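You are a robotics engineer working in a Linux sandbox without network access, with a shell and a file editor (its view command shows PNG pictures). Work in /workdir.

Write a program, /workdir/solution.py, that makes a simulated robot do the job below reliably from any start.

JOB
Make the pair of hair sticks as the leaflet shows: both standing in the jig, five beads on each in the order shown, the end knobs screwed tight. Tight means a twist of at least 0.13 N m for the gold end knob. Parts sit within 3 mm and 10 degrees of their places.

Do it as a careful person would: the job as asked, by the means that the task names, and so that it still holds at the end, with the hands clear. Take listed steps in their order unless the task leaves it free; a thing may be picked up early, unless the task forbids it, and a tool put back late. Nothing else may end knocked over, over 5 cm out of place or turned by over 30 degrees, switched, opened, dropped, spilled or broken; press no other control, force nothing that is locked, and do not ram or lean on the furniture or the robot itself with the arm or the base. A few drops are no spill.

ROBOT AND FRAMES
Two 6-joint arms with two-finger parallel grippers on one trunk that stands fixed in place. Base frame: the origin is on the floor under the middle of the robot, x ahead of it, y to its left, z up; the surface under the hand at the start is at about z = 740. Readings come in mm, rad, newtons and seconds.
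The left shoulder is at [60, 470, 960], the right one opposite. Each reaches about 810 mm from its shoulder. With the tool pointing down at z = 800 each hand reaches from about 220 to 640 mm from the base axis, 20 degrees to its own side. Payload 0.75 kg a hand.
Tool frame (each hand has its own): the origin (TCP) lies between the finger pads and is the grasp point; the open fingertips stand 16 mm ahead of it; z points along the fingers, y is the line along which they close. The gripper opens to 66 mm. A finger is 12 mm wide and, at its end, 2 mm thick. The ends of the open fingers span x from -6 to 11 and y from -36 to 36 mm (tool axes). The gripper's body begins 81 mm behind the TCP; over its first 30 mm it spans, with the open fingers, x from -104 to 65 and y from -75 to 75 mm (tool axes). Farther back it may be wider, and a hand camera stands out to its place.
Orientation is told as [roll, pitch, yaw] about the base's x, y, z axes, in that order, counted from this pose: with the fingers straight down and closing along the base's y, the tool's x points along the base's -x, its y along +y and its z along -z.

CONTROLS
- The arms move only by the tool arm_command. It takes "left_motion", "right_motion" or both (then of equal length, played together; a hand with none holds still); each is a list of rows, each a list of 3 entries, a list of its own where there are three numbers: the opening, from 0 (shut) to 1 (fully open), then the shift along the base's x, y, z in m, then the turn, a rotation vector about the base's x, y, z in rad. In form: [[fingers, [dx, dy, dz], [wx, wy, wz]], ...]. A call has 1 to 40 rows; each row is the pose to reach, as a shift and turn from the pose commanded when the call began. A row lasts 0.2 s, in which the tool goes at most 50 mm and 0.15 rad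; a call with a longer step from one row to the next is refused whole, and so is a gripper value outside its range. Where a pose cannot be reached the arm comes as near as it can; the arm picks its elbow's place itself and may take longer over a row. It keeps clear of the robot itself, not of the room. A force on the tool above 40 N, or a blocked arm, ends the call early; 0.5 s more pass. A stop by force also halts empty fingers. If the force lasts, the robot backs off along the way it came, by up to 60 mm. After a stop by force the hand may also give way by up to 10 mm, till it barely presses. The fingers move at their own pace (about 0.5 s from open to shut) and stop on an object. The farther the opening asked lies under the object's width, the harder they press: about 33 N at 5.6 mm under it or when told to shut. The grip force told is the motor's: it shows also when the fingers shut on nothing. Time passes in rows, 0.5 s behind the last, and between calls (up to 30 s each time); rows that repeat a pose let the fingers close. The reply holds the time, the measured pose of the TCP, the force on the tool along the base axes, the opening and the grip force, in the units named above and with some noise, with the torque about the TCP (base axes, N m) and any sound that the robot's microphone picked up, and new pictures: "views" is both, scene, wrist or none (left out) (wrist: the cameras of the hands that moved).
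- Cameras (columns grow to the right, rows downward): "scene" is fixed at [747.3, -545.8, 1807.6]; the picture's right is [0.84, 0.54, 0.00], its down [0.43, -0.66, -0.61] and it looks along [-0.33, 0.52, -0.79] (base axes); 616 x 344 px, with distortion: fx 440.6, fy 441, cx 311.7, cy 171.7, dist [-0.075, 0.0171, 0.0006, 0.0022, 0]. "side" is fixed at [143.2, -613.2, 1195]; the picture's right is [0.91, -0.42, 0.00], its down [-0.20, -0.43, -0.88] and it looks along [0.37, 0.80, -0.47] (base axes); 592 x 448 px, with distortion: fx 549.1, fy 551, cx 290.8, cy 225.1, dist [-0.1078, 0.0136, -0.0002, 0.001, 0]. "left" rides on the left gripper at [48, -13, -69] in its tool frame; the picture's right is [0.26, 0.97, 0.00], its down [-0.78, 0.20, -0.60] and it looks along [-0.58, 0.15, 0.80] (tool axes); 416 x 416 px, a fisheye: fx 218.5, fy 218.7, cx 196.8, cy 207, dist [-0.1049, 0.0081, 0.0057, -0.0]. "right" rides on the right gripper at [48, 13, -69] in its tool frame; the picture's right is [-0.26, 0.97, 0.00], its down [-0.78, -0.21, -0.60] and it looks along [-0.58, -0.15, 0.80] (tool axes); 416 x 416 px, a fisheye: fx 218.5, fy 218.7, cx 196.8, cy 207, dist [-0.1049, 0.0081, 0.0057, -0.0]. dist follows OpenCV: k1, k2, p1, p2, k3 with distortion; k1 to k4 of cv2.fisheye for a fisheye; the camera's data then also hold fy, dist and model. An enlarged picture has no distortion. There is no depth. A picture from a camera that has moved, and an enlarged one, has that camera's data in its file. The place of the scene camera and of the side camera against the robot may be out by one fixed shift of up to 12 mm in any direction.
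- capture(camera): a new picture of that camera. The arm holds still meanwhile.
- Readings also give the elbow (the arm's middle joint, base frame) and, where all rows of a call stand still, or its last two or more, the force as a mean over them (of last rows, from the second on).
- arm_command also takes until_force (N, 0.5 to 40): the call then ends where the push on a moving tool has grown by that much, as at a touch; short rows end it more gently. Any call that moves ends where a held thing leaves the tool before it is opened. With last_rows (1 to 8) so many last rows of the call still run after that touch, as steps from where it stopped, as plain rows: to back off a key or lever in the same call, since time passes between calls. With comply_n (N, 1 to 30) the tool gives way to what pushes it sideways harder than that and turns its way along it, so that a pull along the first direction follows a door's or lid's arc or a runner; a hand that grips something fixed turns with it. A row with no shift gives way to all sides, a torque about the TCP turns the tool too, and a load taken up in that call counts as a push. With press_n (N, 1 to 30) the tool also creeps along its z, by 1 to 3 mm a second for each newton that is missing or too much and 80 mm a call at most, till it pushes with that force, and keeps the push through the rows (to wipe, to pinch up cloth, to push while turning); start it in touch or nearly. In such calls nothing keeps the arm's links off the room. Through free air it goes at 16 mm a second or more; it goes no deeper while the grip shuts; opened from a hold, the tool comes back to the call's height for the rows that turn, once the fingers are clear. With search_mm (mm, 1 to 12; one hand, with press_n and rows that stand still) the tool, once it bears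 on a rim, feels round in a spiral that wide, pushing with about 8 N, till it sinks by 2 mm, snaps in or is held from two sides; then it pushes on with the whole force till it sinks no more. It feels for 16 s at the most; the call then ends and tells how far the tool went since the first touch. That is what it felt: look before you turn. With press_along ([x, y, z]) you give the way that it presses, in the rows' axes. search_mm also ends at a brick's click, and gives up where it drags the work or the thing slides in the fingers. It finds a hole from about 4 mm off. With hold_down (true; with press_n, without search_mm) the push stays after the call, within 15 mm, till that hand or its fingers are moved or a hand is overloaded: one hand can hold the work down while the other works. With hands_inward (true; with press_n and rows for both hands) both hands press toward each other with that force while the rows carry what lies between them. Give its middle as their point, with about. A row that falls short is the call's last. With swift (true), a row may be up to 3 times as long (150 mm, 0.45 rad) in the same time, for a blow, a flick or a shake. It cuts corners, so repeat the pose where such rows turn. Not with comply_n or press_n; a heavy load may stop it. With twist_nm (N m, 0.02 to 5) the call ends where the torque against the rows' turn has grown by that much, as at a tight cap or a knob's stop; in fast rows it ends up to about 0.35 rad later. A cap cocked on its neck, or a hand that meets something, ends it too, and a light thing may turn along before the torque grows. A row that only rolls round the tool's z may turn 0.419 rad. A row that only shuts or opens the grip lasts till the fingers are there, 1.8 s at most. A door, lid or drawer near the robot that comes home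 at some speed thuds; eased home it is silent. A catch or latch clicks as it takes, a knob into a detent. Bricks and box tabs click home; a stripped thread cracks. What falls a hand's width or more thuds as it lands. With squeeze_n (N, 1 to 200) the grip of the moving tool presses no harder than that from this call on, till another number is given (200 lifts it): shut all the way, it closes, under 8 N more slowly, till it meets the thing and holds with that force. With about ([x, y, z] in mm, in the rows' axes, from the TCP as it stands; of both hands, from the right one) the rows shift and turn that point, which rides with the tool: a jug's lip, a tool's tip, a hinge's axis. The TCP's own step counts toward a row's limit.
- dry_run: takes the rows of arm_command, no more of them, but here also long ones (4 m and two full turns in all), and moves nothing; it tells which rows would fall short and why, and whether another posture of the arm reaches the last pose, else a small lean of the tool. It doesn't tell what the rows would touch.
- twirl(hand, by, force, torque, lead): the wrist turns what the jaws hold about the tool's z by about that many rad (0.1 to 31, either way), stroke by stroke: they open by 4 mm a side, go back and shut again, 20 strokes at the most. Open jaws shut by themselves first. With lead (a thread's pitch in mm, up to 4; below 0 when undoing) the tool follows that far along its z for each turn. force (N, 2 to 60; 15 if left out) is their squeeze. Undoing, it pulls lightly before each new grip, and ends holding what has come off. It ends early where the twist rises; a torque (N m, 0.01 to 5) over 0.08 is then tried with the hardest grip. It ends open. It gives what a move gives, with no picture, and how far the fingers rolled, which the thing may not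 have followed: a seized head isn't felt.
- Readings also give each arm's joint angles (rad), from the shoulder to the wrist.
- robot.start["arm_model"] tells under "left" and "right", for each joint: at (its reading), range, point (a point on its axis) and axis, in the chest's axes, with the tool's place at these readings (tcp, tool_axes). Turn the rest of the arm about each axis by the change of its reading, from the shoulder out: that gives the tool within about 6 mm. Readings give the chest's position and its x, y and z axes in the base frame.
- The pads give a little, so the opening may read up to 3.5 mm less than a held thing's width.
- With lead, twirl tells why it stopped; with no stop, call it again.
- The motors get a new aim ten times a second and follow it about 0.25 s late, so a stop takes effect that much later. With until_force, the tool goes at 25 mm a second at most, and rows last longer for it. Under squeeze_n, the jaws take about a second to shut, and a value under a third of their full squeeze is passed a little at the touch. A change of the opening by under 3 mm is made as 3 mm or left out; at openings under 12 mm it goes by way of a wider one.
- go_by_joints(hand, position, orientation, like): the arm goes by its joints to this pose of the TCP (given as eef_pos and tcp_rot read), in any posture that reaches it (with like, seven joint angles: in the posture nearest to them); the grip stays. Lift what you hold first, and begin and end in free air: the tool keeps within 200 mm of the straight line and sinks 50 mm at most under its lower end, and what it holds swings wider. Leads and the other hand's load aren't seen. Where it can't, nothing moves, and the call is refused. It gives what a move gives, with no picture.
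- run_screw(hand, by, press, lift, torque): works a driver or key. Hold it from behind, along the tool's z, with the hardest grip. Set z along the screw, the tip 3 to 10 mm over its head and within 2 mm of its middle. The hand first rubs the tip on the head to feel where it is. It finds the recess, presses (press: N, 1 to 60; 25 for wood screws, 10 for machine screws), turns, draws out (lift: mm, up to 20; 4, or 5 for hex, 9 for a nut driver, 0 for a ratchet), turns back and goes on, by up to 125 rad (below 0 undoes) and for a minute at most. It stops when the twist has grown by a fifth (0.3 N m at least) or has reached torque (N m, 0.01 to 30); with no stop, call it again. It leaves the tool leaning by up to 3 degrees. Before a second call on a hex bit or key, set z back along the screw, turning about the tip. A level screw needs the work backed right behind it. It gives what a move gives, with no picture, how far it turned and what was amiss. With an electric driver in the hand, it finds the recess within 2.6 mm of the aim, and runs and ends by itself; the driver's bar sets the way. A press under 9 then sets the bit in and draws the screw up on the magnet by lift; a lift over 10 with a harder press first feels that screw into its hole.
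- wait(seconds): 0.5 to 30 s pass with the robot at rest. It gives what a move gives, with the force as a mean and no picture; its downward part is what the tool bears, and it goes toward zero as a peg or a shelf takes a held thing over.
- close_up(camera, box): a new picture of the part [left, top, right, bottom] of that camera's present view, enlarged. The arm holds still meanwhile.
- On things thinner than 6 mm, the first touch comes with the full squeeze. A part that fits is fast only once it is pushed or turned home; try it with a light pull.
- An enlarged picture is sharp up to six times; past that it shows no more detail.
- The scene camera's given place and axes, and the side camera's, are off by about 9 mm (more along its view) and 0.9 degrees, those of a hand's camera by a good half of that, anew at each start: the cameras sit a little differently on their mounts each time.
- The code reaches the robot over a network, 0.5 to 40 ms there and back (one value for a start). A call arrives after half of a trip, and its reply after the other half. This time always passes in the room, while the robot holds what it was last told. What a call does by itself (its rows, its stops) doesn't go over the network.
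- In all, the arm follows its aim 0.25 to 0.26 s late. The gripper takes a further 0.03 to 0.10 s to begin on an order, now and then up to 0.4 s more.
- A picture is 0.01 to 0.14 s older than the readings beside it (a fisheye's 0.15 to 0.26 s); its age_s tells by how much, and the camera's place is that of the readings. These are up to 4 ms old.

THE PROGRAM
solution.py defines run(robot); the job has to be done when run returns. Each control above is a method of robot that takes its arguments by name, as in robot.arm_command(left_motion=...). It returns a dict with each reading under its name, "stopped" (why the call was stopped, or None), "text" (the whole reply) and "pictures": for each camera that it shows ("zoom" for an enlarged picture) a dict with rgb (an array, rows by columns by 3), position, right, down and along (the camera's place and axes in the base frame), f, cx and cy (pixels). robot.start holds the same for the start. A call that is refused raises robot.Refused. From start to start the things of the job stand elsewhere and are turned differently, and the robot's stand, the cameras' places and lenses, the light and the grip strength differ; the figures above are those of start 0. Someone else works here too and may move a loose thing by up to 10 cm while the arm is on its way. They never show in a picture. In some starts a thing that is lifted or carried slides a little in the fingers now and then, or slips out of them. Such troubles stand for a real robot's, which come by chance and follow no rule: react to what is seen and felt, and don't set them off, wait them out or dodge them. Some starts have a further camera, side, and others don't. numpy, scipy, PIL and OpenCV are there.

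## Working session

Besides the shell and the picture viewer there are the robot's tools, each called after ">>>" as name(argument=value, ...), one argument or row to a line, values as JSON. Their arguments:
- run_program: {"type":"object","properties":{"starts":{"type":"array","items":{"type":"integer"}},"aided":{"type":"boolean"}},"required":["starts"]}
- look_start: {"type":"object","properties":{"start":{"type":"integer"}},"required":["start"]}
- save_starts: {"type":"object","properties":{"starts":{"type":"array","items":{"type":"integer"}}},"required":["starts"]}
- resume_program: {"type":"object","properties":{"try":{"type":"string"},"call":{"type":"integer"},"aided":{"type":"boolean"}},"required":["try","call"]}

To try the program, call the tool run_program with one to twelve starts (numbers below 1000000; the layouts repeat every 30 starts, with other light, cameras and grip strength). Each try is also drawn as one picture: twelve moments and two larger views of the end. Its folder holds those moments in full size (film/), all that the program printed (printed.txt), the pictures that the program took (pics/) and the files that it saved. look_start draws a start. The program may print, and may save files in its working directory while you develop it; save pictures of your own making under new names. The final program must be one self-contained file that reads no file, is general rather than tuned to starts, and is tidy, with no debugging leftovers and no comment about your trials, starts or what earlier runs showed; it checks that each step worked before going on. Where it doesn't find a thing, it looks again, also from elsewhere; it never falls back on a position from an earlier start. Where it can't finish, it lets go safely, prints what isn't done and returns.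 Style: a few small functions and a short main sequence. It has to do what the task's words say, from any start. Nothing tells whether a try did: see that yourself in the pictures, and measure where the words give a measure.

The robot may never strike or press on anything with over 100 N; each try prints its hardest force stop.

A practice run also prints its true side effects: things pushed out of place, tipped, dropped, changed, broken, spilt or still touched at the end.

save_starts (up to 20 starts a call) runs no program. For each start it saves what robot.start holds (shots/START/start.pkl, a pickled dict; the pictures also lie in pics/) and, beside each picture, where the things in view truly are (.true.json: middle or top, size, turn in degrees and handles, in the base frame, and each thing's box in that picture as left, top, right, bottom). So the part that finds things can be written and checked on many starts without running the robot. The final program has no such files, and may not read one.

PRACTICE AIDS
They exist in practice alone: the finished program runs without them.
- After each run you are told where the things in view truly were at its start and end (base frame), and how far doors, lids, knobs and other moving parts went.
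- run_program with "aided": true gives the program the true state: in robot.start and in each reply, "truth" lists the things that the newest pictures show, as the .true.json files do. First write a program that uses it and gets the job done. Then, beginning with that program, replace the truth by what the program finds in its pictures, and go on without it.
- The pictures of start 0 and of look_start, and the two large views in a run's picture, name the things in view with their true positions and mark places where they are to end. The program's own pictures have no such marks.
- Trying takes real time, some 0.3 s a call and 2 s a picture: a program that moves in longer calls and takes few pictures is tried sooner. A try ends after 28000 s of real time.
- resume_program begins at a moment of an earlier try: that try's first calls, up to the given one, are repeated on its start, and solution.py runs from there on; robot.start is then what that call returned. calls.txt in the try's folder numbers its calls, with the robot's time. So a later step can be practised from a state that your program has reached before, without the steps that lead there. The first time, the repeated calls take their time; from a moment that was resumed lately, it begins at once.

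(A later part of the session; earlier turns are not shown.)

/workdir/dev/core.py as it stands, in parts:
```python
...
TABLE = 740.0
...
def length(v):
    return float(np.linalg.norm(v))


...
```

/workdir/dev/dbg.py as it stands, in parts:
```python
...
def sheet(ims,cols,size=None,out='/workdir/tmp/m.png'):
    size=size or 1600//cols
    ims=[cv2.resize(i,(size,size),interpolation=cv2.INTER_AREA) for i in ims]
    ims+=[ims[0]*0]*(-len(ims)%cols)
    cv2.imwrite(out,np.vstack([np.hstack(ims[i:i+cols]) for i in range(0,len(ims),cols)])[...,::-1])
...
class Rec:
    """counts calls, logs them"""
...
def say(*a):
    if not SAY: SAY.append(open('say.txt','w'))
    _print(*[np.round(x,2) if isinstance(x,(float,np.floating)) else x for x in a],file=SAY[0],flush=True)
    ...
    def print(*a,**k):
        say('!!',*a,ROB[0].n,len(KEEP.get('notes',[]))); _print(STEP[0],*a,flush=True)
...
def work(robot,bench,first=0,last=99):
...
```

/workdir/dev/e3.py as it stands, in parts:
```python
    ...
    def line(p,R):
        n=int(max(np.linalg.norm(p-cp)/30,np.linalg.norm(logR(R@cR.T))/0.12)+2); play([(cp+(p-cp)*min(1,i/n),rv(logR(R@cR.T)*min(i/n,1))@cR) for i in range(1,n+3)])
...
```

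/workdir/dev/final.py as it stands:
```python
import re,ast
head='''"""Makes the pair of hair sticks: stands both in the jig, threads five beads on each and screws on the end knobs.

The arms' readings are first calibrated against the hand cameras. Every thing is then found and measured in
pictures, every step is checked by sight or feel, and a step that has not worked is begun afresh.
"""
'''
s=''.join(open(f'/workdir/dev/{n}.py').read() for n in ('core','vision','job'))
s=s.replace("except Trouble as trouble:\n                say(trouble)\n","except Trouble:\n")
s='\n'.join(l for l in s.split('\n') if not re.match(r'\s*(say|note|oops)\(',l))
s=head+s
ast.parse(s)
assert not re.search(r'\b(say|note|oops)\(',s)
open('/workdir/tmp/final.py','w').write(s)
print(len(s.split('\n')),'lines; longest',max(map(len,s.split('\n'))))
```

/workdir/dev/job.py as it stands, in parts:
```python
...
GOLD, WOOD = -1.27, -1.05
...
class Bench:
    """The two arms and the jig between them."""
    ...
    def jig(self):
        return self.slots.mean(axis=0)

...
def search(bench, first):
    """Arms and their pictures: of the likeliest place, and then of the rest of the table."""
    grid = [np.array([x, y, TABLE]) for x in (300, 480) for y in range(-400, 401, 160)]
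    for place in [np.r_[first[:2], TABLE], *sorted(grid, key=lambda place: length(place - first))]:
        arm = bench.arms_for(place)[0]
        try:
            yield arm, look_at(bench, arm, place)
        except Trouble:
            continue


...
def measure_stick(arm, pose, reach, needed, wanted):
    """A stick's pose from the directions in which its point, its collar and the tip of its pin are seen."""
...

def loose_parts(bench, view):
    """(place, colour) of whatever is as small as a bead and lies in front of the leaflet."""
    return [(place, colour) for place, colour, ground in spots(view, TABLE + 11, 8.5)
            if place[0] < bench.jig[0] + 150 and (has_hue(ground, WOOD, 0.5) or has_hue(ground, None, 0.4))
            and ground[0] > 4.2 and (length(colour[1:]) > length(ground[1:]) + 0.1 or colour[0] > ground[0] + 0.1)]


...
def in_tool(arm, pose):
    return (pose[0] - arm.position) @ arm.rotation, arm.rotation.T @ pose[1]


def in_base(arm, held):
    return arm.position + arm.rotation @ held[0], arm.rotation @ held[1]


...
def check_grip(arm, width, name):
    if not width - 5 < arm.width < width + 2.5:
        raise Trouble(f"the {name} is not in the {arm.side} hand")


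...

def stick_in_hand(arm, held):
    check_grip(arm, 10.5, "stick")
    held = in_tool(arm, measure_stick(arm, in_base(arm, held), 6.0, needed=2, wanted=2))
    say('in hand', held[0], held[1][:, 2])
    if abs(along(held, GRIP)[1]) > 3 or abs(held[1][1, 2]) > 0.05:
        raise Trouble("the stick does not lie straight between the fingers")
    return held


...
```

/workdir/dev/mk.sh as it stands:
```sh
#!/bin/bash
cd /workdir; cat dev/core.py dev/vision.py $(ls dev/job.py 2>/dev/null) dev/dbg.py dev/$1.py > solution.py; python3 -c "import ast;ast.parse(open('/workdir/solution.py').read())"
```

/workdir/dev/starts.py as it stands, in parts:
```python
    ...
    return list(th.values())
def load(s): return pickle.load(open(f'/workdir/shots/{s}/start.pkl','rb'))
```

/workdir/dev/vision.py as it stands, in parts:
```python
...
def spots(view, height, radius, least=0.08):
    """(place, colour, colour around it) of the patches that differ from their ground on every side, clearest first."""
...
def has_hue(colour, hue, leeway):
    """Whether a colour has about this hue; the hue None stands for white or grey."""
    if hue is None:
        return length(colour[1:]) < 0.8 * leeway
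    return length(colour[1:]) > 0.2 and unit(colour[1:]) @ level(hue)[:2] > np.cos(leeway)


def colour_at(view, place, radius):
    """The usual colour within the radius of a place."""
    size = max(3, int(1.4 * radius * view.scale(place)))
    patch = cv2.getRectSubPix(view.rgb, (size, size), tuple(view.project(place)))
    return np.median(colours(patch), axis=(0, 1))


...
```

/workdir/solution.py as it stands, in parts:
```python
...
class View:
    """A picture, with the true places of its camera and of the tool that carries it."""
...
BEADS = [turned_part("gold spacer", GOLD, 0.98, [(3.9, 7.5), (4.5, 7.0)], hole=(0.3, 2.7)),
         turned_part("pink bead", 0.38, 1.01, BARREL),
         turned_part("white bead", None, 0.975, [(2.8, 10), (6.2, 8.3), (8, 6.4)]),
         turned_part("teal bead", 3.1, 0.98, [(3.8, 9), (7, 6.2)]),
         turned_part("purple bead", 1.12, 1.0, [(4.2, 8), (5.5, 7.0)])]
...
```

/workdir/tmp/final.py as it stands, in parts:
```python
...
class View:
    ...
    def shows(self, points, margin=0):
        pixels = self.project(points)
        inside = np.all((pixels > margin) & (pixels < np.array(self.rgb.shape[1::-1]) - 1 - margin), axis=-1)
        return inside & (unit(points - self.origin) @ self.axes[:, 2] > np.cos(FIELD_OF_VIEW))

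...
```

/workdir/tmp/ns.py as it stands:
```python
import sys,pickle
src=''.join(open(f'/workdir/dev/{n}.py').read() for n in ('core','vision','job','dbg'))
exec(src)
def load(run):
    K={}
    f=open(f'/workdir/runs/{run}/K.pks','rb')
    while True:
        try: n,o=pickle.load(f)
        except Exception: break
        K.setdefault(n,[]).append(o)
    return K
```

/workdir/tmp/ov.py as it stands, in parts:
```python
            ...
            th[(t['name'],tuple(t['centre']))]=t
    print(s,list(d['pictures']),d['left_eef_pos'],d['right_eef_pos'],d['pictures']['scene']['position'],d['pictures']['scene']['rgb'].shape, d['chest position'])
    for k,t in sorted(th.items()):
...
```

View /workdir/runs/079_start282/film.png

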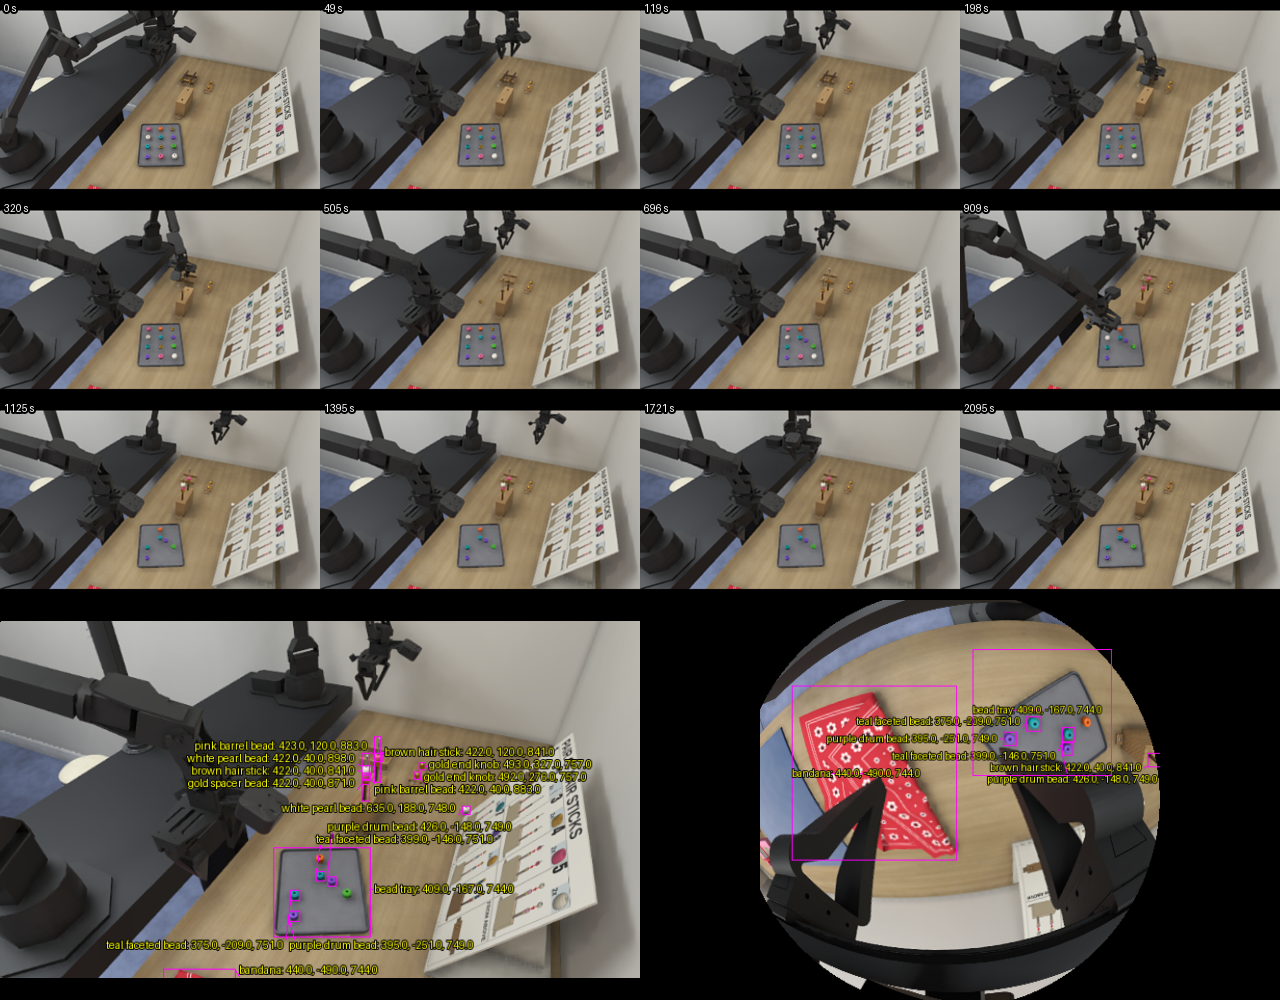

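```bash
cd /workdir && sed -n '/^def attitude/,/^def /p;/def heading_to/,/def /p;/def clearance/,/def /p;/def travel/,/^    def [a-z_]*(self.*$/p' dev/core.py; sed -n '/^def spots/,/^def [a-z]/p;/^MAP/p;/^def plan_of/,/^def [a-z]/p' dev/vision.py; python3 - <<'EOF'
import json,glob
names=set()
for f in sorted(glob.glob('/workdir/shots/*/pics/*scene*.true.json'))[:40]:
    d=json.load(open(f)); d=d if isinstance(d,list) else d.get('things',d)
    for t in d:
        names.add(t['name'])
        if 'leaf' in t['name']: print(f,t)
print(names)
EOF
```

```text
def attitude(heading, lean=0.0):
    """Tool axes with the fingers down, leaning towards the heading, and the camera behind them."""
    return turn(Z * heading) @ turn(-Y * lean) @ np.diag([-1.0, 1.0, -1.0])


class View:
    """A picture, with the true places of its camera and of the tool that carries it."""

    def __init__(self, picture, tool, mount):
        self.picture, self.rgb = picture, picture["rgb"]
        self.origin, self.axes = tool[0] + tool[1] @ mount[0], tool[1] @ mount[1]
        self.focal = np.array([picture["f"], picture.get("fy", picture["f"])])
        self.middle = np.array([picture["cx"], picture["cy"]])
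        self.fisheye = picture["dist"] if picture.get("model") == "fisheye" else None

    def bend(self, angle):
        return 1 + sum(k * angle ** (2 * i + 2) for i, k in enumerate(self.fisheye))

    def project(self, points):
        local = (np.asarray(points, float) - self.origin) @ self.axes
        across, along = local[..., :2], local[..., 2:]
        if self.fisheye is None:
            return across / np.maximum(along, 1e-3) * self.focal + self.middle
        radius = np.linalg.norm(across, axis=-1, keepdims=True) + 1e-9
        angle = np.minimum(np.arctan2(radius, along), 1.7)
        return across / radius * angle * self.bend(angle) * self.focal + self.middle

    def rays(self, pixels):
        across = (np.asarray(pixels, float) - self.middle) / self.focal
        radius = np.linalg.norm(across, axis=-1, keepdims=True) + 1e-9
        angle = np.arctan(radius)
        if self.fisheye is not None:
            for _ in range(20):
                angle = radius / self.bend(angle)
        return np.concatenate([across / radius * np.sin(angle), np.cos(angle)], -1) @ self.axes.T

    def scale(self, point):
        """Pixels to the mm at a point."""
        return np.linalg.norm(self.project(point + np.eye(3)) - self.project(point), 2)

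    def shows(self, points, margin=0):
        pixels = self.project(points)
        inside = np.all((pixels > margin) & (pixels < np.array(self.rgb.shape[1::-1]) - 1 - margin), axis=-1)
        return inside & (unit(points - self.origin) @ self.axes[:, 2] > np.cos(FIELD_OF_VIEW))

    def at_height(self, pixels, z):
        rays = self.rays(pixels)
        return self.origin + rays * (z - self.origin[2]) / rays[..., 2:]


def triangulate(sights, leeway=0.012):
    def heading_to(self, point):
        return heading_of(point - self.shoulder)

    def reaches(self, position, rotation, margin=0.0):
    def clearance(self, joints, opening, obstacles):
        """The least distance from the hand and the forearm to the shelf and to some balls (x, y, z, radius)."""
        position, axes, _, (_, _, elbow, _, wrist, _) = self.chain(joints)
        local = (obstacles[:, :3] - position) @ axes
        boxes = HAND + FINGERS * opening / 2
        gaps = np.linalg.norm(local[:, None] - np.clip(local[:, None], boxes[:, 0], boxes[:, 1]), axis=-1).min(axis=1)
        share = np.clip((obstacles[:, :3] - wrist) @ (elbow - wrist) / length(elbow - wrist) ** 2, 0, 1)
        forearm = np.linalg.norm(obstacles[:, :3] - wrist - share[:, None] * (elbow - wrist), axis=1) - 45
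        hand = position + (boxes[:, 0] + BOX_GRID * (boxes[:, 1] - boxes[:, 0])) @ axes.T
        shelf = (hand - self.shoulder - SHELF)[..., ::2].max(axis=-1).min()
        return float(np.min(np.minimum(gaps, forearm) - obstacles[:, 3], initial=shelf))

    def ways_to(self, goal):
    def travel(self, position, rotation, obstacles):
        """Goes to a pose in free air, by the first way that has room enough, or else by the roomiest."""
        goal = self.posture(position, rotation)
        if goal is None:
            raise Trouble(f"the {self.side} arm cannot reach {np.round(position)}")
        if 0 < self.opening < self.width - 6:
            self.grip(self.opening)
        opening = max(self.width, self.opening)
        at_start, at_goal = (self.clearance(end, opening, obstacles) for end in (self.joints + self.offsets, goal))
        best, most = None, min(at_start - 3, 1.0)
        for path in self.ways_to((position, rotation)):
            room = min(self.clearance(joints, opening, obstacles) for joints in path)
            if room > most:
                best, most = path, room
            if most > min(13.0, at_start, max(3.0, at_goal)) - 1:
                break
        if best is None:
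            raise Trouble(f"the {self.side} arm finds no free way to {np.round(position)}")
        self.follow(best)

    def move(self, *poses, step=30.0, **options):
MAP_STEP = 1.5
MAP = np.stack(np.meshgrid(np.arange(120, 760, MAP_STEP), np.arange(-480, 600, MAP_STEP), [0.0], indexing="ij"),
def plan_of(view, height):
    """The colours of a picture, redrawn as a map of the plane at that height; dark where it shows nothing."""
    points = MAP + height * Z
    seen = view.shows(points) & (unit(view.origin - points)[..., 2] > 0.55)
    return colours(cv2.remap(view.rgb, np.float32(view.project(points)), None, cv2.INTER_LINEAR) * seen[..., None])


def mean_around(plan, radius):
def spots(view, height, radius, least=0.08):
    """(place, colour, colour around it) of the patches that differ from their ground on every side, clearest first."""
    plan = plan_of(view, height)
    inside, near = mean_around(plan, 0.75 * radius), mean_around(plan, 0.4 * radius)
    around = np.array([shifted(near, (radius + 7) * level(angle)) for angle in np.arange(12) * np.pi / 6])
    ground = np.median(around, axis=0)
    away = (inside - ground) / (np.linalg.norm(inside - ground, axis=-1, keepdims=True) + 1e-3)
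    contrast = mean_around(np.sum((inside - around) * away, axis=-1).min(axis=0), 0.4 * radius)
    return [(MAP[at] + height * Z, inside[at], ground[at]) for at in peaks(contrast, least)]


def has_hue(colour, hue, leeway):
{'purple drum bead', 'pink barrel bead', 'green faceted bead', 'orange barrel bead', 'teal faceted bead', 'white pearl bead', 'gold spacer bead', 'brown hair stick', 'bead tray', 'gold end knob'}
```

```bash
cd /workdir && ls shots | tr '\n' ' '; python3 - <<'EOF'
exec(open('/workdir/tmp/ns.py').read())
import json,os
ims=[]
for s in (12,9,3,20,25,7):
    if not os.path.exists(f'/workdir/shots/{s}/start.pkl'): continue
    st=pickle.load(open(f'/workdir/shots/{s}/start.pkl','rb')); p=st['pictures']['scene']
    R=np.column_stack([p['right'],p['down'],p['along']]); o=np.array(p['position'])
    xs,ys=np.arange(200,900,1.4),np.arange(-350,450,1.6)
    P=np.stack(np.meshgrid(xs,ys,[740.],indexing='ij'),-1)[:,:,0]
    L=(P-o)@R
    uv,_=cv2.projectPoints(L.reshape(-1,3),np.zeros(3),np.zeros(3),np.array([[p['f'],0,p['cx']],[0,p.get('fy',p['f']),p['cy']],[0,0,1]]),np.array(p.get('dist',[0]*5),float))
    im=cv2.remap(p['rgb'],np.float32(uv.reshape(len(xs),len(ys),2)),None,cv2.INTER_CUBIC)
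    for x in range(300,900,100): cv2.line(im,(0,int((x-200)/1.4)),(500,int((x-200)/1.4)),(255,0,0),1); cv2.putText(im,str(x),(0,int((x-200)/1.4)),0,.5,(255,255,0),1)
    cv2.putText(im,str(s),(200,30),0,1,(255,255,0),2)
    ims.append(im)
sheet(ims,3,500)
EOF
```

```text
0 1 10 11 12 13 14 15 16 17 18 19 2 20 21 22 23 24 25 255 26 27 28 29 3 4 5 6 7 8 9 
```

View /workdir/tmp/m.png

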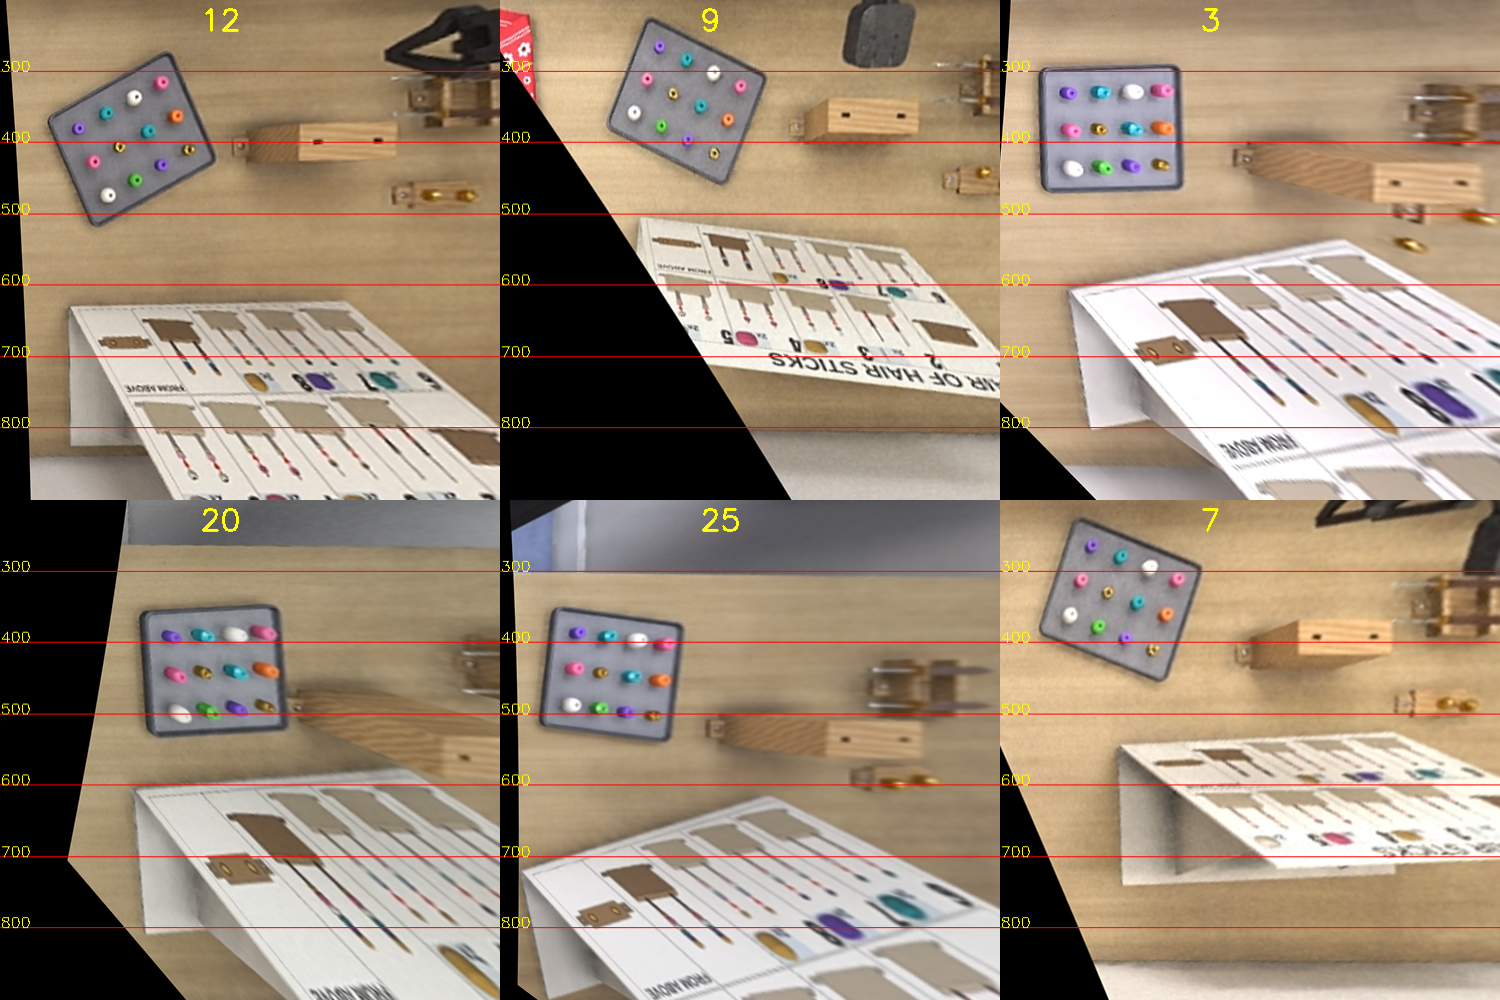

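```bash
cd /workdir && cp dev/job.py dev/job_079.py && python3 - <<'EOF'
p='/workdir/dev/job.py'; s=open(p).read()
def rep(a,b):
    global s
    assert s.count(a)==1,(a,s.count(a)); s=s.replace(a,b)
rep('''def stick_in_hand(arm, held):
    check_grip(arm, 10.5, "stick")
    held = in_tool(arm, measure_stick(arm, in_base(arm, held), 6.0, needed=2, wanted=2))
''','''def stick_in_hand(arm, held):
    """Looks how a stick sits between the fingers, which may hide all of it but its point."""
    check_grip(arm, 10.5, "stick")
    held = in_tool(arm, measure_stick(arm, in_base(arm, held), 6.0, needed=1, wanted=2))
''')
rep("for x in (300, 480) for y","for x in (300, 480, 600) for y")
rep('''    """(place, colour) of whatever is as small as a bead and lies in front of the leaflet."""
    return [(place, colour) for place, colour, ground in spots(view, TABLE + 11, 8.5)
            if place[0] < bench.jig[0] + 150 and (has_hue(ground, WOOD, 0.5) or has_hue(ground, None, 0.4))
''','''    """(place, colour) of whatever is as small as a bead and lies on wood, or on grey in front of the leaflet."""
    return [(place, colour) for place, colour, ground in spots(view, TABLE + 11, 8.5)
            if (has_hue(ground, WOOD, 0.5) or has_hue(ground, None, 0.4) and place[0] < bench.jig[0] + 150)
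''')
open(p,'w').write(s)
EOF
cat > dev/ws3.py <<'EOF'
class Watch(Rec):
    seen=[]
    def __getattr__(s,name):
        f=Rec.__getattr__(s,name)
        def g(**k):
            r=f(**k)
            for t in r.get('truth') or []:
                c=np.array(t['centre'])
                if not any(n==t['name'] and length(c-p)<2.5 for n,p in s.seen):
                    s.seen.append((t['name'],c)); say('TRUTH',s.n,s.t,t['name'],c)
            return r
        return g
def main(robot):
    robot=Watch(robot); b=Bench(robot)
    tray=[t for t in robot.start['truth'] if 'tray' in t['name']][0]['centre']
    work(robot,b,0,4 if tray[0]<370 else 10)
EOF
bash dev/mk.sh ws3; sed -n '/^def has_hue/,/^def [a-z]/p' dev/vision.py
```

```text
def has_hue(colour, hue, leeway):
    """Whether a colour has about this hue; the hue None stands for white or grey."""
    if hue is None:
        return length(colour[1:]) < 0.8 * leeway
    return length(colour[1:]) > 0.2 and unit(colour[1:]) @ level(hue)[:2] > np.cos(leeway)


def colour_at(view, place, radius):
```

>>> run_program(
  starts=[279,282],
  aided=true,
)

```text
start 279: the program ran to its end; ended at 368 s after 174 calls; force stops 0; side effects: none; picture: runs/081_start279/film.png
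truly, at the start (base frame, mm): brown hair stick middle [288.0, 402.0, 764.0], turned 0.0 degrees; gold spacer bead middle [329.0, -94.0, 748.0], turned -113.0 degrees; pink barrel bead middle [319.0, 10.0, 751.0], turned -113.0 degrees; white pearl bead middle [358.0, -156.0, 752.0], turned -113.0 degrees; teal faceted bead middle [347.0, -51.0, 751.0], turned -113.0 degrees; purple drum bead middle [266.0, -117.0, 749.0], turned -113.0 degrees; brown hair stick middle [336.0, 402.0, 764.0], turned 0.0 degrees; gold spacer bead middle [411.0, -28.0, 748.0], turned -113.0 degrees; pink barrel bead middle [312.0, -136.0, 751.0], turned -113.0 degrees; white pearl bead middle [301.0, -32.0, 752.0], turned -113.0 degrees; teal faceted bead middle [283.0, -74.0, 751.0], turned -113.0 degrees; purple drum bead middle [393.0, -71.0, 749.0], turned -113.0 degrees; gold end knob middle [447.0, 426.0, 757.0], turned -85.0 degrees; gold end knob middle [432.0, 391.0, 757.0], turned -73.0 degrees; orange barrel bead middle [365.0, -9.0, 751.0], turned -113.0 degrees; bead tray middle [338.0, -73.0, 744.0], turned -113.0 degrees
truly, at the end (base frame, mm): brown hair stick middle [372.0, 220.0, 841.0], turned 90.0 degrees; gold spacer bead middle [329.0, -94.0, 748.0], turned -113.0 degrees; pink barrel bead middle [319.0, 10.0, 751.0], turned -113.0 degrees; white pearl bead middle [358.0, -156.0, 752.0], turned -113.0 degrees; teal faceted bead middle [347.0, -51.0, 751.0], turned -113.0 degrees; purple drum bead middle [266.0, -117.0, 749.0], turned -113.0 degrees; brown hair stick middle [372.0, 140.0, 841.0], turned 90.0 degrees; gold spacer bead middle [411.0, -28.0, 748.0], turned -113.0 degrees; pink barrel bead middle [312.0, -136.0, 751.0], turned -113.0 degrees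; white pearl bead middle [301.0, -32.0, 752.0], turned -113.0 degrees; teal faceted bead middle [283.0, -74.0, 751.0], turned -113.0 degrees; purple drum bead middle [393.0, -71.0, 749.0], turned -113.0 degrees; gold end knob middle [447.0, 426.0, 757.0], turned -85.0 degrees; gold end knob middle [432.0, 391.0, 757.0], turned -73.0 degrees; bandana middle [390.0, -390.0, 744.0], its own corners [[192.0, -486.0, 740.0], [445.0, -406.0, 744.0], [595.0, -340.0, 741.0], [285.0, -471.0, 741.0]], 60% lying open; green faceted bead middle [376.0, -113.0, 751.0], turned -113.0 degrees
3 END 367.6

start 282: the program ran to its end; ended at 1055 s after 485 calls; force stops 0; side effects: none; picture: runs/081_start282/film.png
truly, at the start (base frame, mm): brown hair stick middle [338.0, 302.0, 764.0], turned 0.0 degrees; gold spacer bead middle [419.0, -184.0, 748.0], turned -65.0 degrees; pink barrel bead middle [335.0, -122.0, 751.0], turned -65.0 degrees; white pearl bead middle [484.0, -204.0, 752.0], turned -65.0 degrees; teal faceted bead middle [400.0, -143.0, 751.0], turned -65.0 degrees; purple drum bead middle [394.0, -247.0, 749.0], turned -65.0 degrees; brown hair stick middle [386.0, 302.0, 764.0], turned 0.0 degrees; gold spacer bead middle [425.0, -80.0, 748.0], turned -65.0 degrees; pink barrel bead middle [439.0, -226.0, 751.0], turned -65.0 degrees; white pearl bead middle [355.0, -164.0, 752.0], turned -65.0 degrees; teal faceted bead middle [374.0, -206.0, 751.0], turned -65.0 degrees; purple drum bead middle [445.0, -121.0, 749.0], turned -65.0 degrees; gold end knob middle [493.0, 327.0, 757.0], turned -95.0 degrees; gold end knob middle [492.0, 276.0, 757.0], turned -90.0 degrees; orange barrel bead middle [380.0, -101.0, 751.0], turned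 -65.0 degrees; bead tray middle [410.0, -163.0, 744.0], turned -65.0 degrees
truly, at the end (base frame, mm): brown hair stick middle [422.0, 120.0, 841.0], turned 90.0 degrees; gold spacer bead middle [423.0, 40.0, 871.0], turned -97.0 degrees; pink barrel bead middle [422.0, 120.0, 883.0], turned -42.0 degrees; white pearl bead middle [422.0, 40.0, 898.0], turned -55.0 degrees; teal faceted bead middle [400.0, -144.0, 751.0], turned -65.0 degrees; purple drum bead middle [394.0, -249.0, 749.0], turned -65.0 degrees; brown hair stick middle [422.0, 40.0, 841.0], turned 90.0 degrees; gold spacer bead middle [422.0, 121.0, 871.0], turned -46.0 degrees; pink barrel bead middle [422.0, 39.0, 883.0], turned -21.0 degrees; white pearl bead middle [422.0, 120.0, 898.0], turned -63.0 degrees; teal faceted bead middle [374.0, -207.0, 751.0], turned -65.0 degrees; purple drum bead middle [445.0, -123.0, 749.0], turned -65.0 degrees; gold end knob middle [493.0, 327.0, 757.0], turned -95.0 degrees; gold end knob middle [492.0, 276.0, 757.0], turned -90.0 degrees; bead tray middle [410.0, -165.0, 744.0], turned -65.0 degrees; bandana middle [440.0, -490.0, 744.0], its own corners [[242.0, -586.0, 740.0], [495.0, -506.0, 744.0], [645.0, -440.0, 741.0], [335.0, -571.0, 741.0]], 60% lying open
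9 END 1055.0
```

```bash
cd /workdir; grep -v TRUTH runs/081_start279/say.txt | sed -n '6,40p' | cut -c1-130; echo; sed -n '/=== 4/,$p' runs/081_start282/say.txt | grep -E "TRUTH|===|^at|^put|^near|^held|!!" | cut -c1-140
```

```text
=== 2 standing the right stick in the jig 146.8 80 8
slot [371.74 142.77 819.21] [-0.89  0.6   0.63]
stick [335.64 381.23 763.83] [ 0.01 -1.    0.  ] 0.09 3
stick [335.63 379.78 763.38] [ 0.01 -1.    0.  ] 0.05 3
stick [334.   379.58 796.9 ] [-0. -1.  0.] 0.0 1
in hand [-26.24   0.06 -10.75] [-0.9  -0.01 -0.44]
stick [370.27 142.83 969.59] [-0.01 -0.01  1.  ] 0.0 1
in hand [-26.15  -0.09 -10.92] [-0.89 -0.01 -0.45]
stick [371.6  142.92 949.67] [-0.  0.  1.] 0.0 1
in hand [-26.13  -0.04 -10.98] [-0.89 -0.01 -0.45]
ease [0. 0. 0.] [-0.15  0.23 -0.11] [ 0.4  1.  -0.1] 9.8
down [  0.11  -0.71 -67.13] [-0.3  0.1 -0.5]
in slot [ 1.23 -0.6   0.8 ] 0.87
=== 3 standing the left stick in the jig 259.0 128 26
slot [371.87 222.73 819.47] [-0.3   0.41  0.05]
stick [287.27 380.63 762.63] [ 0.01 -1.   -0.01] 0.08 3
stick [287.53 379.34 763.6 ] [ 0.01 -1.    0.  ] 0.02 3
stick [286.86 379.29 796.66] [-0.01 -1.   -0.  ] 0.0 1
in hand [-26.14  -1.06 -10.1 ] [-0.9  -0.02 -0.43]
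stick [371.85 223.25 969.95] [-0.01 -0.    1.  ] 0.0 1
in hand [-26.    -1.18 -10.39] [-0.9  -0.02 -0.44]
stick [371.73 223.21 949.34] [ 0.01 -0.01  1.  ] 0.0 1
in hand [-26.09  -1.2  -10.21] [-0.9  -0.02 -0.44]
ease [ 0.  0. -0.] [-0.36 -0.15 -0.21] [ 0.7 -0.4 -0.9] 9.8
down [  0.08  -1.23 -67.6 ] [-0.1  0.8 -1. ]
in slot [ 0.06 -0.55 -1.27] 0.9
!! END 367.6 174 44
cpu 49.65

=== 4 threading the right gold spacer 389.6 183 38
near [ 418.96 -186.54  748.34] 0.86
at [-0.33  0.23  0.44] [ 1.62 -0.24 15.09]
TRUTH 205 451.6 gold spacer bead [ 418. -186.  782.]
held [ 1.62 -0.   15.09] [ 1.69  0.95 15.4 ] [-0.01 -0.02  1.  ] 0.77 13.4
TRUTH 207 460.4 gold spacer bead [298.  70. 790.]
TRUTH 208 462.1 gold spacer bead [298.  74. 761.]
TRUTH 209 464.4 gold spacer bead [299.  74. 749.]
TRUTH 210 466.8 gold spacer bead [298.  74. 745.]
put [0.27 0.23 0.19] [-0.1 -2.7  0.7]
near [300.53  73.4  743.78] 0.83
at [-0.01  0.06 -0.75] [ 0.9  -0.04 14.06]
TRUTH 224 509.4 gold spacer bead [298.  72. 779.]
held [ 0.9  -0.   14.06] [ 0.6   0.36 14.31] [-0.  0.  1.] 0.84 13.8
TRUTH 226 516.5 gold spacer bead [438.  53. 975.]
TRUTH 228 519.5 gold spacer bead [406.  26. 963.]
TRUTH 230 522.3 gold spacer bead [424.  40. 965.]
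held [ 0.9  -0.   14.06] [ 0.72  0.55 14.31] [-0.01  0.01  1.  ] 0.84 13.8
TRUTH 233 524.6 gold spacer bead [422.  41. 959.]
TRUTH 234 527.1 gold spacer bead [424.  40. 947.]
TRUTH 237 534.0 gold spacer bead [422.  41. 930.]
TRUTH 238 537.0 gold spacer bead [421.  41. 898.]
TRUTH 239 538.3 gold spacer bead [422.  40. 872.]
=== 5 threading the left gold spacer 541.6 241 53
near [427.44 -80.42 747.52] 0.85
at [ 0.66 -0.52 -1.23] [ 1.97 -0.29 13.69]
TRUTH 261 601.2 gold spacer bead [426. -81. 786.]
held [ 1.97 -0.   13.69] [ 1.79  0.7  14.15] [0.04 0.01 1.  ] 0.82 13.4
TRUTH 263 609.1 gold spacer bead [439. 137. 974.]
TRUTH 265 612.1 gold spacer bead [408. 105. 965.]
TRUTH 267 614.9 gold spacer bead [422. 120. 963.]
held [ 1.97 -0.   13.69] [ 1.42  0.38 14.25] [0.01 0.   1.  ] 0.82 13.4
TRUTH 270 617.2 gold spacer bead [423. 119. 958.]
TRUTH 271 619.7 gold spacer bead [423. 119. 947.]
TRUTH 272 622.4 gold spacer bead [421. 121. 929.]
TRUTH 273 625.4 gold spacer bead [423. 120. 897.]
TRUTH 274 626.7 gold spacer bead [423. 120. 872.]
=== 6 threading the right pink bead 630.0 276 63
near [ 439.24 -228.68  750.33] 0.85
at [-0.29  0.31 -0.21] [ 1.08 -0.43 11.79]
TRUTH 294 665.6 pink barrel bead [ 439. -227.  785.]
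held [ 1.08 -0.   11.79] [ 0.68  0.41 12.05] [-0.01  0.    1.  ] 0.74 16.0
TRUTH 296 672.2 pink barrel bead [298.  74. 798.]
TRUTH 297 674.1 pink barrel bead [298.  72. 761.]
TRUTH 298 676.2 pink barrel bead [299.  72. 750.]
TRUTH 299 678.3 pink barrel bead [300.  76. 747.]
put [ 1.89  2.99 -0.69] [1.3 1.1 1.2]
near [301.81  73.16 745.24] 0.82
at [ 0.72 -0.43 -0.13] [ 1.89 -0.43 11.62]
TRUTH 313 707.0 pink barrel bead [300.  74. 783.]
held [ 1.89 -0.   11.62] [ 1.58  0.66 11.37] [-0.02  0.01  1.  ] 0.79 16.3
TRUTH 315 714.2 pink barrel bead [438.  56. 981.]
TRUTH 317 717.4 pink barrel bead [405.  26. 967.]
TRUTH 319 720.2 pink barrel bead [423.  40. 970.]
held [ 1.89 -0.   11.62] [ 2.05  0.61 11.68] [-0.01  0.01  1.  ] 0.78 16.3
TRUTH 322 722.8 pink barrel bead [421.  41. 962.]
TRUTH 323 725.1 pink barrel bead [422.  39. 948.]
TRUTH 324 726.8 pink barrel bead [423.  41. 965.]
TRUTH 325 729.3 pink barrel bead [422.  41. 950.]
TRUTH 328 736.1 pink barrel bead [422.  40. 936.]
TRUTH 329 739.3 pink barrel bead [422.  40. 902.]
TRUTH 330 740.6 pink barrel bead [422.  39. 883.]
=== 7 threading the left pink bead 743.9 332 78
near [ 337.82 -123.69  748.53] 0.82
at [-0.2   0.07 -0.27] [ 1.55  0.14 12.02]
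TRUTH 352 787.6 pink barrel bead [ 336. -123.  789.]
held [ 1.55  0.   12.02] [ 0.98  0.72 11.49] [ 0.02 -0.    1.  ] 0.69 16.0
TRUTH 354 795.5 pink barrel bead [438. 138. 978.]
TRUTH 356 798.8 pink barrel bead [408. 103. 967.]
TRUTH 358 801.6 pink barrel bead [424. 120. 969.]
held [ 1.55  0.   12.02] [ 0.71  0.44 12.33] [ 0.01 -0.    1.  ] 0.71 16.0
TRUTH 361 804.3 pink barrel bead [422. 120. 962.]
TRUTH 362 806.8 pink barrel bead [422. 120. 949.]
TRUTH 363 809.3 pink barrel bead [421. 120. 935.]
TRUTH 364 812.3 pink barrel bead [422. 119. 901.]
TRUTH 365 813.4 pink barrel bead [423. 120. 883.]
=== 8 threading the right white bead 816.7 367 88
near [ 484.01 -208.2   751.42] 0.89
at [ 0.53  0.13 -0.18] [ 1.46  0.45 10.94]
TRUTH 385 853.0 white pearl bead [ 484. -205.  786.]
held [ 1.46  0.   10.94] [ 1.49  0.65 11.15] [0.01 0.02 1.  ] 0.82 18.2
TRUTH 387 859.7 white pearl bead [297.  72. 791.]
TRUTH 388 861.4 white pearl bead [299.  73. 768.]
TRUTH 389 863.9 white pearl bead [299.  72. 755.]
TRUTH 390 866.5 white pearl bead [298.  76. 748.]
put [0.24 3.37 0.24] [-1.6 -2.9  0.4]
TRUTH 391 868.2 white pearl bead [298.  73. 748.]
near [299.9   72.26 746.71] 0.84
at [ 0.32  0.04 -0.28] [ 1.24 -0.32 10.9 ]
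TRUTH 408 901.9 white pearl bead [300.  73. 782.]
held [ 1.24 -0.   10.9 ] [ 1.27  0.51 10.97] [ 0.   -0.02  1.  ] 0.76 17.9
TRUTH 410 909.1 white pearl bead [439.  56. 979.]
TRUTH 412 912.4 white pearl bead [406.  26. 968.]
TRUTH 414 915.2 white pearl bead [423.  40. 969.]
TRUTH 416 917.6 white pearl bead [413.  33. 969.]
held [ 1.24 -0.   10.9 ] [ 0.82  0.77 11.28] [ 0.01 -0.02  1.  ] 0.71 17.9
TRUTH 419 920.2 white pearl bead [422.  39. 963.]
TRUTH 420 922.7 white pearl bead [421.  40. 949.]
TRUTH 421 925.2 white pearl bead [421.  41. 935.]
TRUTH 422 928.2 white pearl bead [421.  40. 901.]
TRUTH 423 929.5 white pearl bead [422.  40. 898.]
=== 9 threading the left white bead 932.8 425 104
near [ 354.09 -166.76  751.62] 0.88
at [ 0.77 -0.08  0.67] [ 1.41  0.82 11.84]
TRUTH 448 980.3 white pearl bead [ 355. -166.  785.]
held [ 1.41  0.   11.84] [ 1.3   0.49 12.06] [-0.    0.02  1.  ] 0.77 17.9
TRUTH 451 987.5 white pearl bead [300.  71. 763.]
TRUTH 452 989.9 white pearl bead [300.  71. 752.]
put [0.09 2.09 0.17] [ 2.1  3.7 -0.4]
near [300.1   72.07 746.86] 0.85
at [-0.33 -0.01  0.04] [ 1.05  0.34 11.29]
held [ 1.05  0.   11.29] [ 1.05  0.35 11.68] [ 0.   -0.03  1.  ] 0.78 18.2
TRUTH 471 1030.0 white pearl bead [435. 137. 980.]
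TRUTH 473 1033.1 white pearl bead [407. 105. 968.]
TRUTH 475 1035.9 white pearl bead [422. 120. 969.]
held [ 1.05  0.   11.29] [ 0.85  0.45 11.63] [ 0.02 -0.02  1.  ] 0.71 18.2
TRUTH 478 1038.4 white pearl bead [422. 121. 963.]
TRUTH 479 1040.9 white pearl bead [423. 121. 949.]
TRUTH 480 1043.5 white pearl bead [423. 120. 934.]
TRUTH 481 1046.4 white pearl bead [423. 120. 901.]
TRUTH 482 1047.7 white pearl bead [422. 120. 898.]
!! END 1055.0 485 118
```

```bash
cd /workdir && cp tmp/final_079.py solution.py && timeout 100 python3 - <<'EOF'
exec(open('/workdir/tmp/ns.py').read())
import json,glob
def view_of(p):
    R=np.column_stack([p['right'],p['down'],p['along']]); return View(p,(np.array(p['position'],float),R),(np.zeros(3),np.eye(3)))
def far(v,jx):
    out=[]
    for place,colour,ground in spots(v,TABLE+11,8.5):
        if place[0]>=jx+150 and has_hue(ground,WOOD,0.5) and ground[0]>4.2 and (length(colour[1:])>length(ground[1:])+0.1 or colour[0]>ground[0]+0.1) and length(place-v.origin)<430:
            ks=[k.name for k in BEADS if has_hue(colour,k.hue,0.4)]
            if ks: out.append((np.round(place[:2]).tolist(),ks))
    return out
for run,jx in (('081_start282',422),('081_start279',372)):
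    n=0
    for f in sorted(glob.glob(f'/workdir/runs/{run}/pics/*.png')):
        if 'zoom' in f or 'scene' in f or 'side' in f: continue
        p=json.load(open(f[:-4]+'.json')); p['rgb']=cv2.imread(f)[...,::-1].copy()
        if p['position'][2]>1100 or p['position'][2]<1000: continue
        o=far(view_of(p),jx); n+=1
        if o: print(f[-22:],np.round(p['position']),o)
    print(run,n)
EOF
```

```text
081_start282 30
279/pics/056_right.png [ 378. -116. 1004.] [([576.0, -74.0], ['gold spacer']), ([572.0, -116.0], ['gold spacer'])]
279/pics/058_right.png [ 354. -126. 1001.] [([584.0, -81.0], ['gold spacer']), ([579.0, -123.0], ['gold spacer'])]
279/pics/063_right.png [ 298. -111. 1047.] [([598.0, -86.0], ['gold spacer']), ([594.0, -126.0], ['gold spacer'])]
279/pics/071_right.png [ 351. -237. 1011.] [([570.0, -84.0], ['gold spacer'])]
279/pics/073_right.png [ 323. -260. 1001.] [([591.0, -86.0], ['gold spacer'])]
081_start279 20
```

```bash
cd /workdir && sed -n '/^def colour_at/,/^def [a-bd-z]/p' dev/vision.py | head -12 && python3 - <<'EOF'
p='/workdir/dev/job.py'; s=open(p).read()
def rep(a,b):
    global s
    assert s.count(a)==1,(a,s.count(a)); s=s.replace(a,b)
rep('''def loose_parts(bench, view):
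    """(place, colour) of whatever is as small as a bead and lies on wood, or on grey in front of the leaflet."""
    return [(place, colour) for place, colour, ground in spots(view, TABLE + 11, 8.5)
            if (has_hue(ground, WOOD, 0.5) or has_hue(ground, None, 0.4) and place[0] < bench.jig[0] + 150)
''','''def before_leaflet(bench, view, place):
    """Whether a place is near the jig or, once a search there has failed, has only bare wood in front of it."""
    way = place - np.outer((25, 45, 65, 85), X)
    return place[0] < bench.jig[0] + 150 or bench.setbacks > 0 and view.shows(way, 6).all() and all(
        has_hue(colour_at(view, point, 4.0), WOOD, 0.5) for point in way)


def loose_parts(bench, view):
    """(place, colour) of whatever is as small as a bead and lies in front of the leaflet."""
    return [(place, colour) for place, colour, ground in spots(view, TABLE + 11, 8.5)
            if before_leaflet(bench, view, place) and (has_hue(ground, WOOD, 0.5) or has_hue(ground, None, 0.4))
''')
open(p,'w').write(s)
EOF
timeout 100 python3 - <<'EOF'
exec(open('/workdir/tmp/ns.py').read())
import json,glob
def view_of(p):
    R=np.column_stack([p['right'],p['down'],p['along']]); return View(p,(np.array(p['position'],float),R),(np.zeros(3),np.eye(3)))
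class B: pass
for run,jx in (('081_start279',372),('081_start279',200)):
    b=B(); b.jig=np.array([jx,0,0]); b.setbacks=1
    for f in sorted(glob.glob(f'/workdir/runs/{run}/pics/*.png')):
        if 'zoom' in f or 'scene' in f or 'side' in f: continue
        p=json.load(open(f[:-4]+'.json')); p['rgb']=cv2.imread(f)[...,::-1].copy()
        if p['position'][2]>1100 or p['position'][2]<1000: continue
        o=[np.round(pl[:2]).tolist() for pl,c in loose_parts(b,view_of(p)) if pl[0]>jx+150]
        if o: print(jx,f[-14:],o)
EOF
python3 dev/final.py && cp tmp/final.py solution.py && cp tmp/final.py tmp/final_082.py && diff tmp/final_079.py solution.py; python3 -m pyflakes solution.py 2>/dev/null
```

```text
def colour_at(view, place, radius):
    """The usual colour within the radius of a place."""
    size = max(3, int(1.4 * radius * view.scale(place)))
    patch = cv2.getRectSubPix(view.rgb, (size, size), tuple(view.project(place)))
    return np.median(colours(patch), axis=(0, 1))


def spill(view, parts, colour):
372 /058_right.png [[536.0, 192.0]]
200 /000_right.png [[464.0, 406.0], [448.0, 375.0], [454.0, 328.0]]
200 s/004_left.png [[434.0, 428.0], [422.0, 393.0], [369.0, 258.0]]
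200 s/027_left.png [[429.0, 428.0], [414.0, 392.0], [366.0, 105.0], [423.0, 348.0]]
200 s/037_left.png [[434.0, 428.0], [422.0, 393.0], [368.0, 256.0]]
200 /058_right.png [[536.0, 192.0]]
200 s/080_left.png [[429.0, 423.0], [416.0, 388.0]]
200 s/084_left.png [[423.0, 390.0], [436.0, 424.0], [432.0, 345.0], [369.0, 256.0]]
200 /090_right.png [[393.0, 170.0], [450.0, 410.0], [435.0, 378.0], [366.0, 99.0]]
200 /093_right.png [[376.0, 182.0], [452.0, 416.0], [436.0, 384.0], [352.0, 384.0], [368.0, 100.0]]
200 /097_right.png [[450.0, 410.0], [434.0, 378.0], [364.0, 96.0]]
200 s/111_left.png [[444.0, 429.0], [430.0, 393.0], [440.0, 350.0], [434.0, 452.0]]
200 s/166_left.png [[444.0, 428.0], [430.0, 393.0], [440.0, 350.0], [434.0, 452.0], [376.0, 256.0]]
1675 lines; longest 119
814c814
<     grid = [np.array([x, y, TABLE]) for x in (300, 480) for y in range(-400, 401, 160)]
---
>     grid = [np.array([x, y, TABLE]) for x in (300, 480, 600) for y in range(-400, 401, 160)]
1013a1014,1020
> def before_leaflet(bench, view, place):
>     """Whether a place is near the jig or, once a search there has failed, has only bare wood in front of it."""
>     way = place - np.outer((25, 45, 65, 85), X)
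>     return place[0] < bench.jig[0] + 150 or bench.setbacks > 0 and view.shows(way, 6).all() and all(
>         has_hue(colour_at(view, point, 4.0), WOOD, 0.5) for point in way)
> 
> 
1017c1024
<             if place[0] < bench.jig[0] + 150 and (has_hue(ground, WOOD, 0.5) or has_hue(ground, None, 0.4))
---
>             if before_leaflet(bench, view, place) and (has_hue(ground, WOOD, 0.5) or has_hue(ground, None, 0.4))
1138a1146
>     """Looks how a stick sits between the fingers, which may hide all of it but its point."""
1140c1148
<     held = in_tool(arm, measure_stick(arm, in_base(arm, held), 6.0, needed=2, wanted=2))
---
>     held = in_tool(arm, measure_stick(arm, in_base(arm, held), 6.0, needed=1, wanted=2))
```

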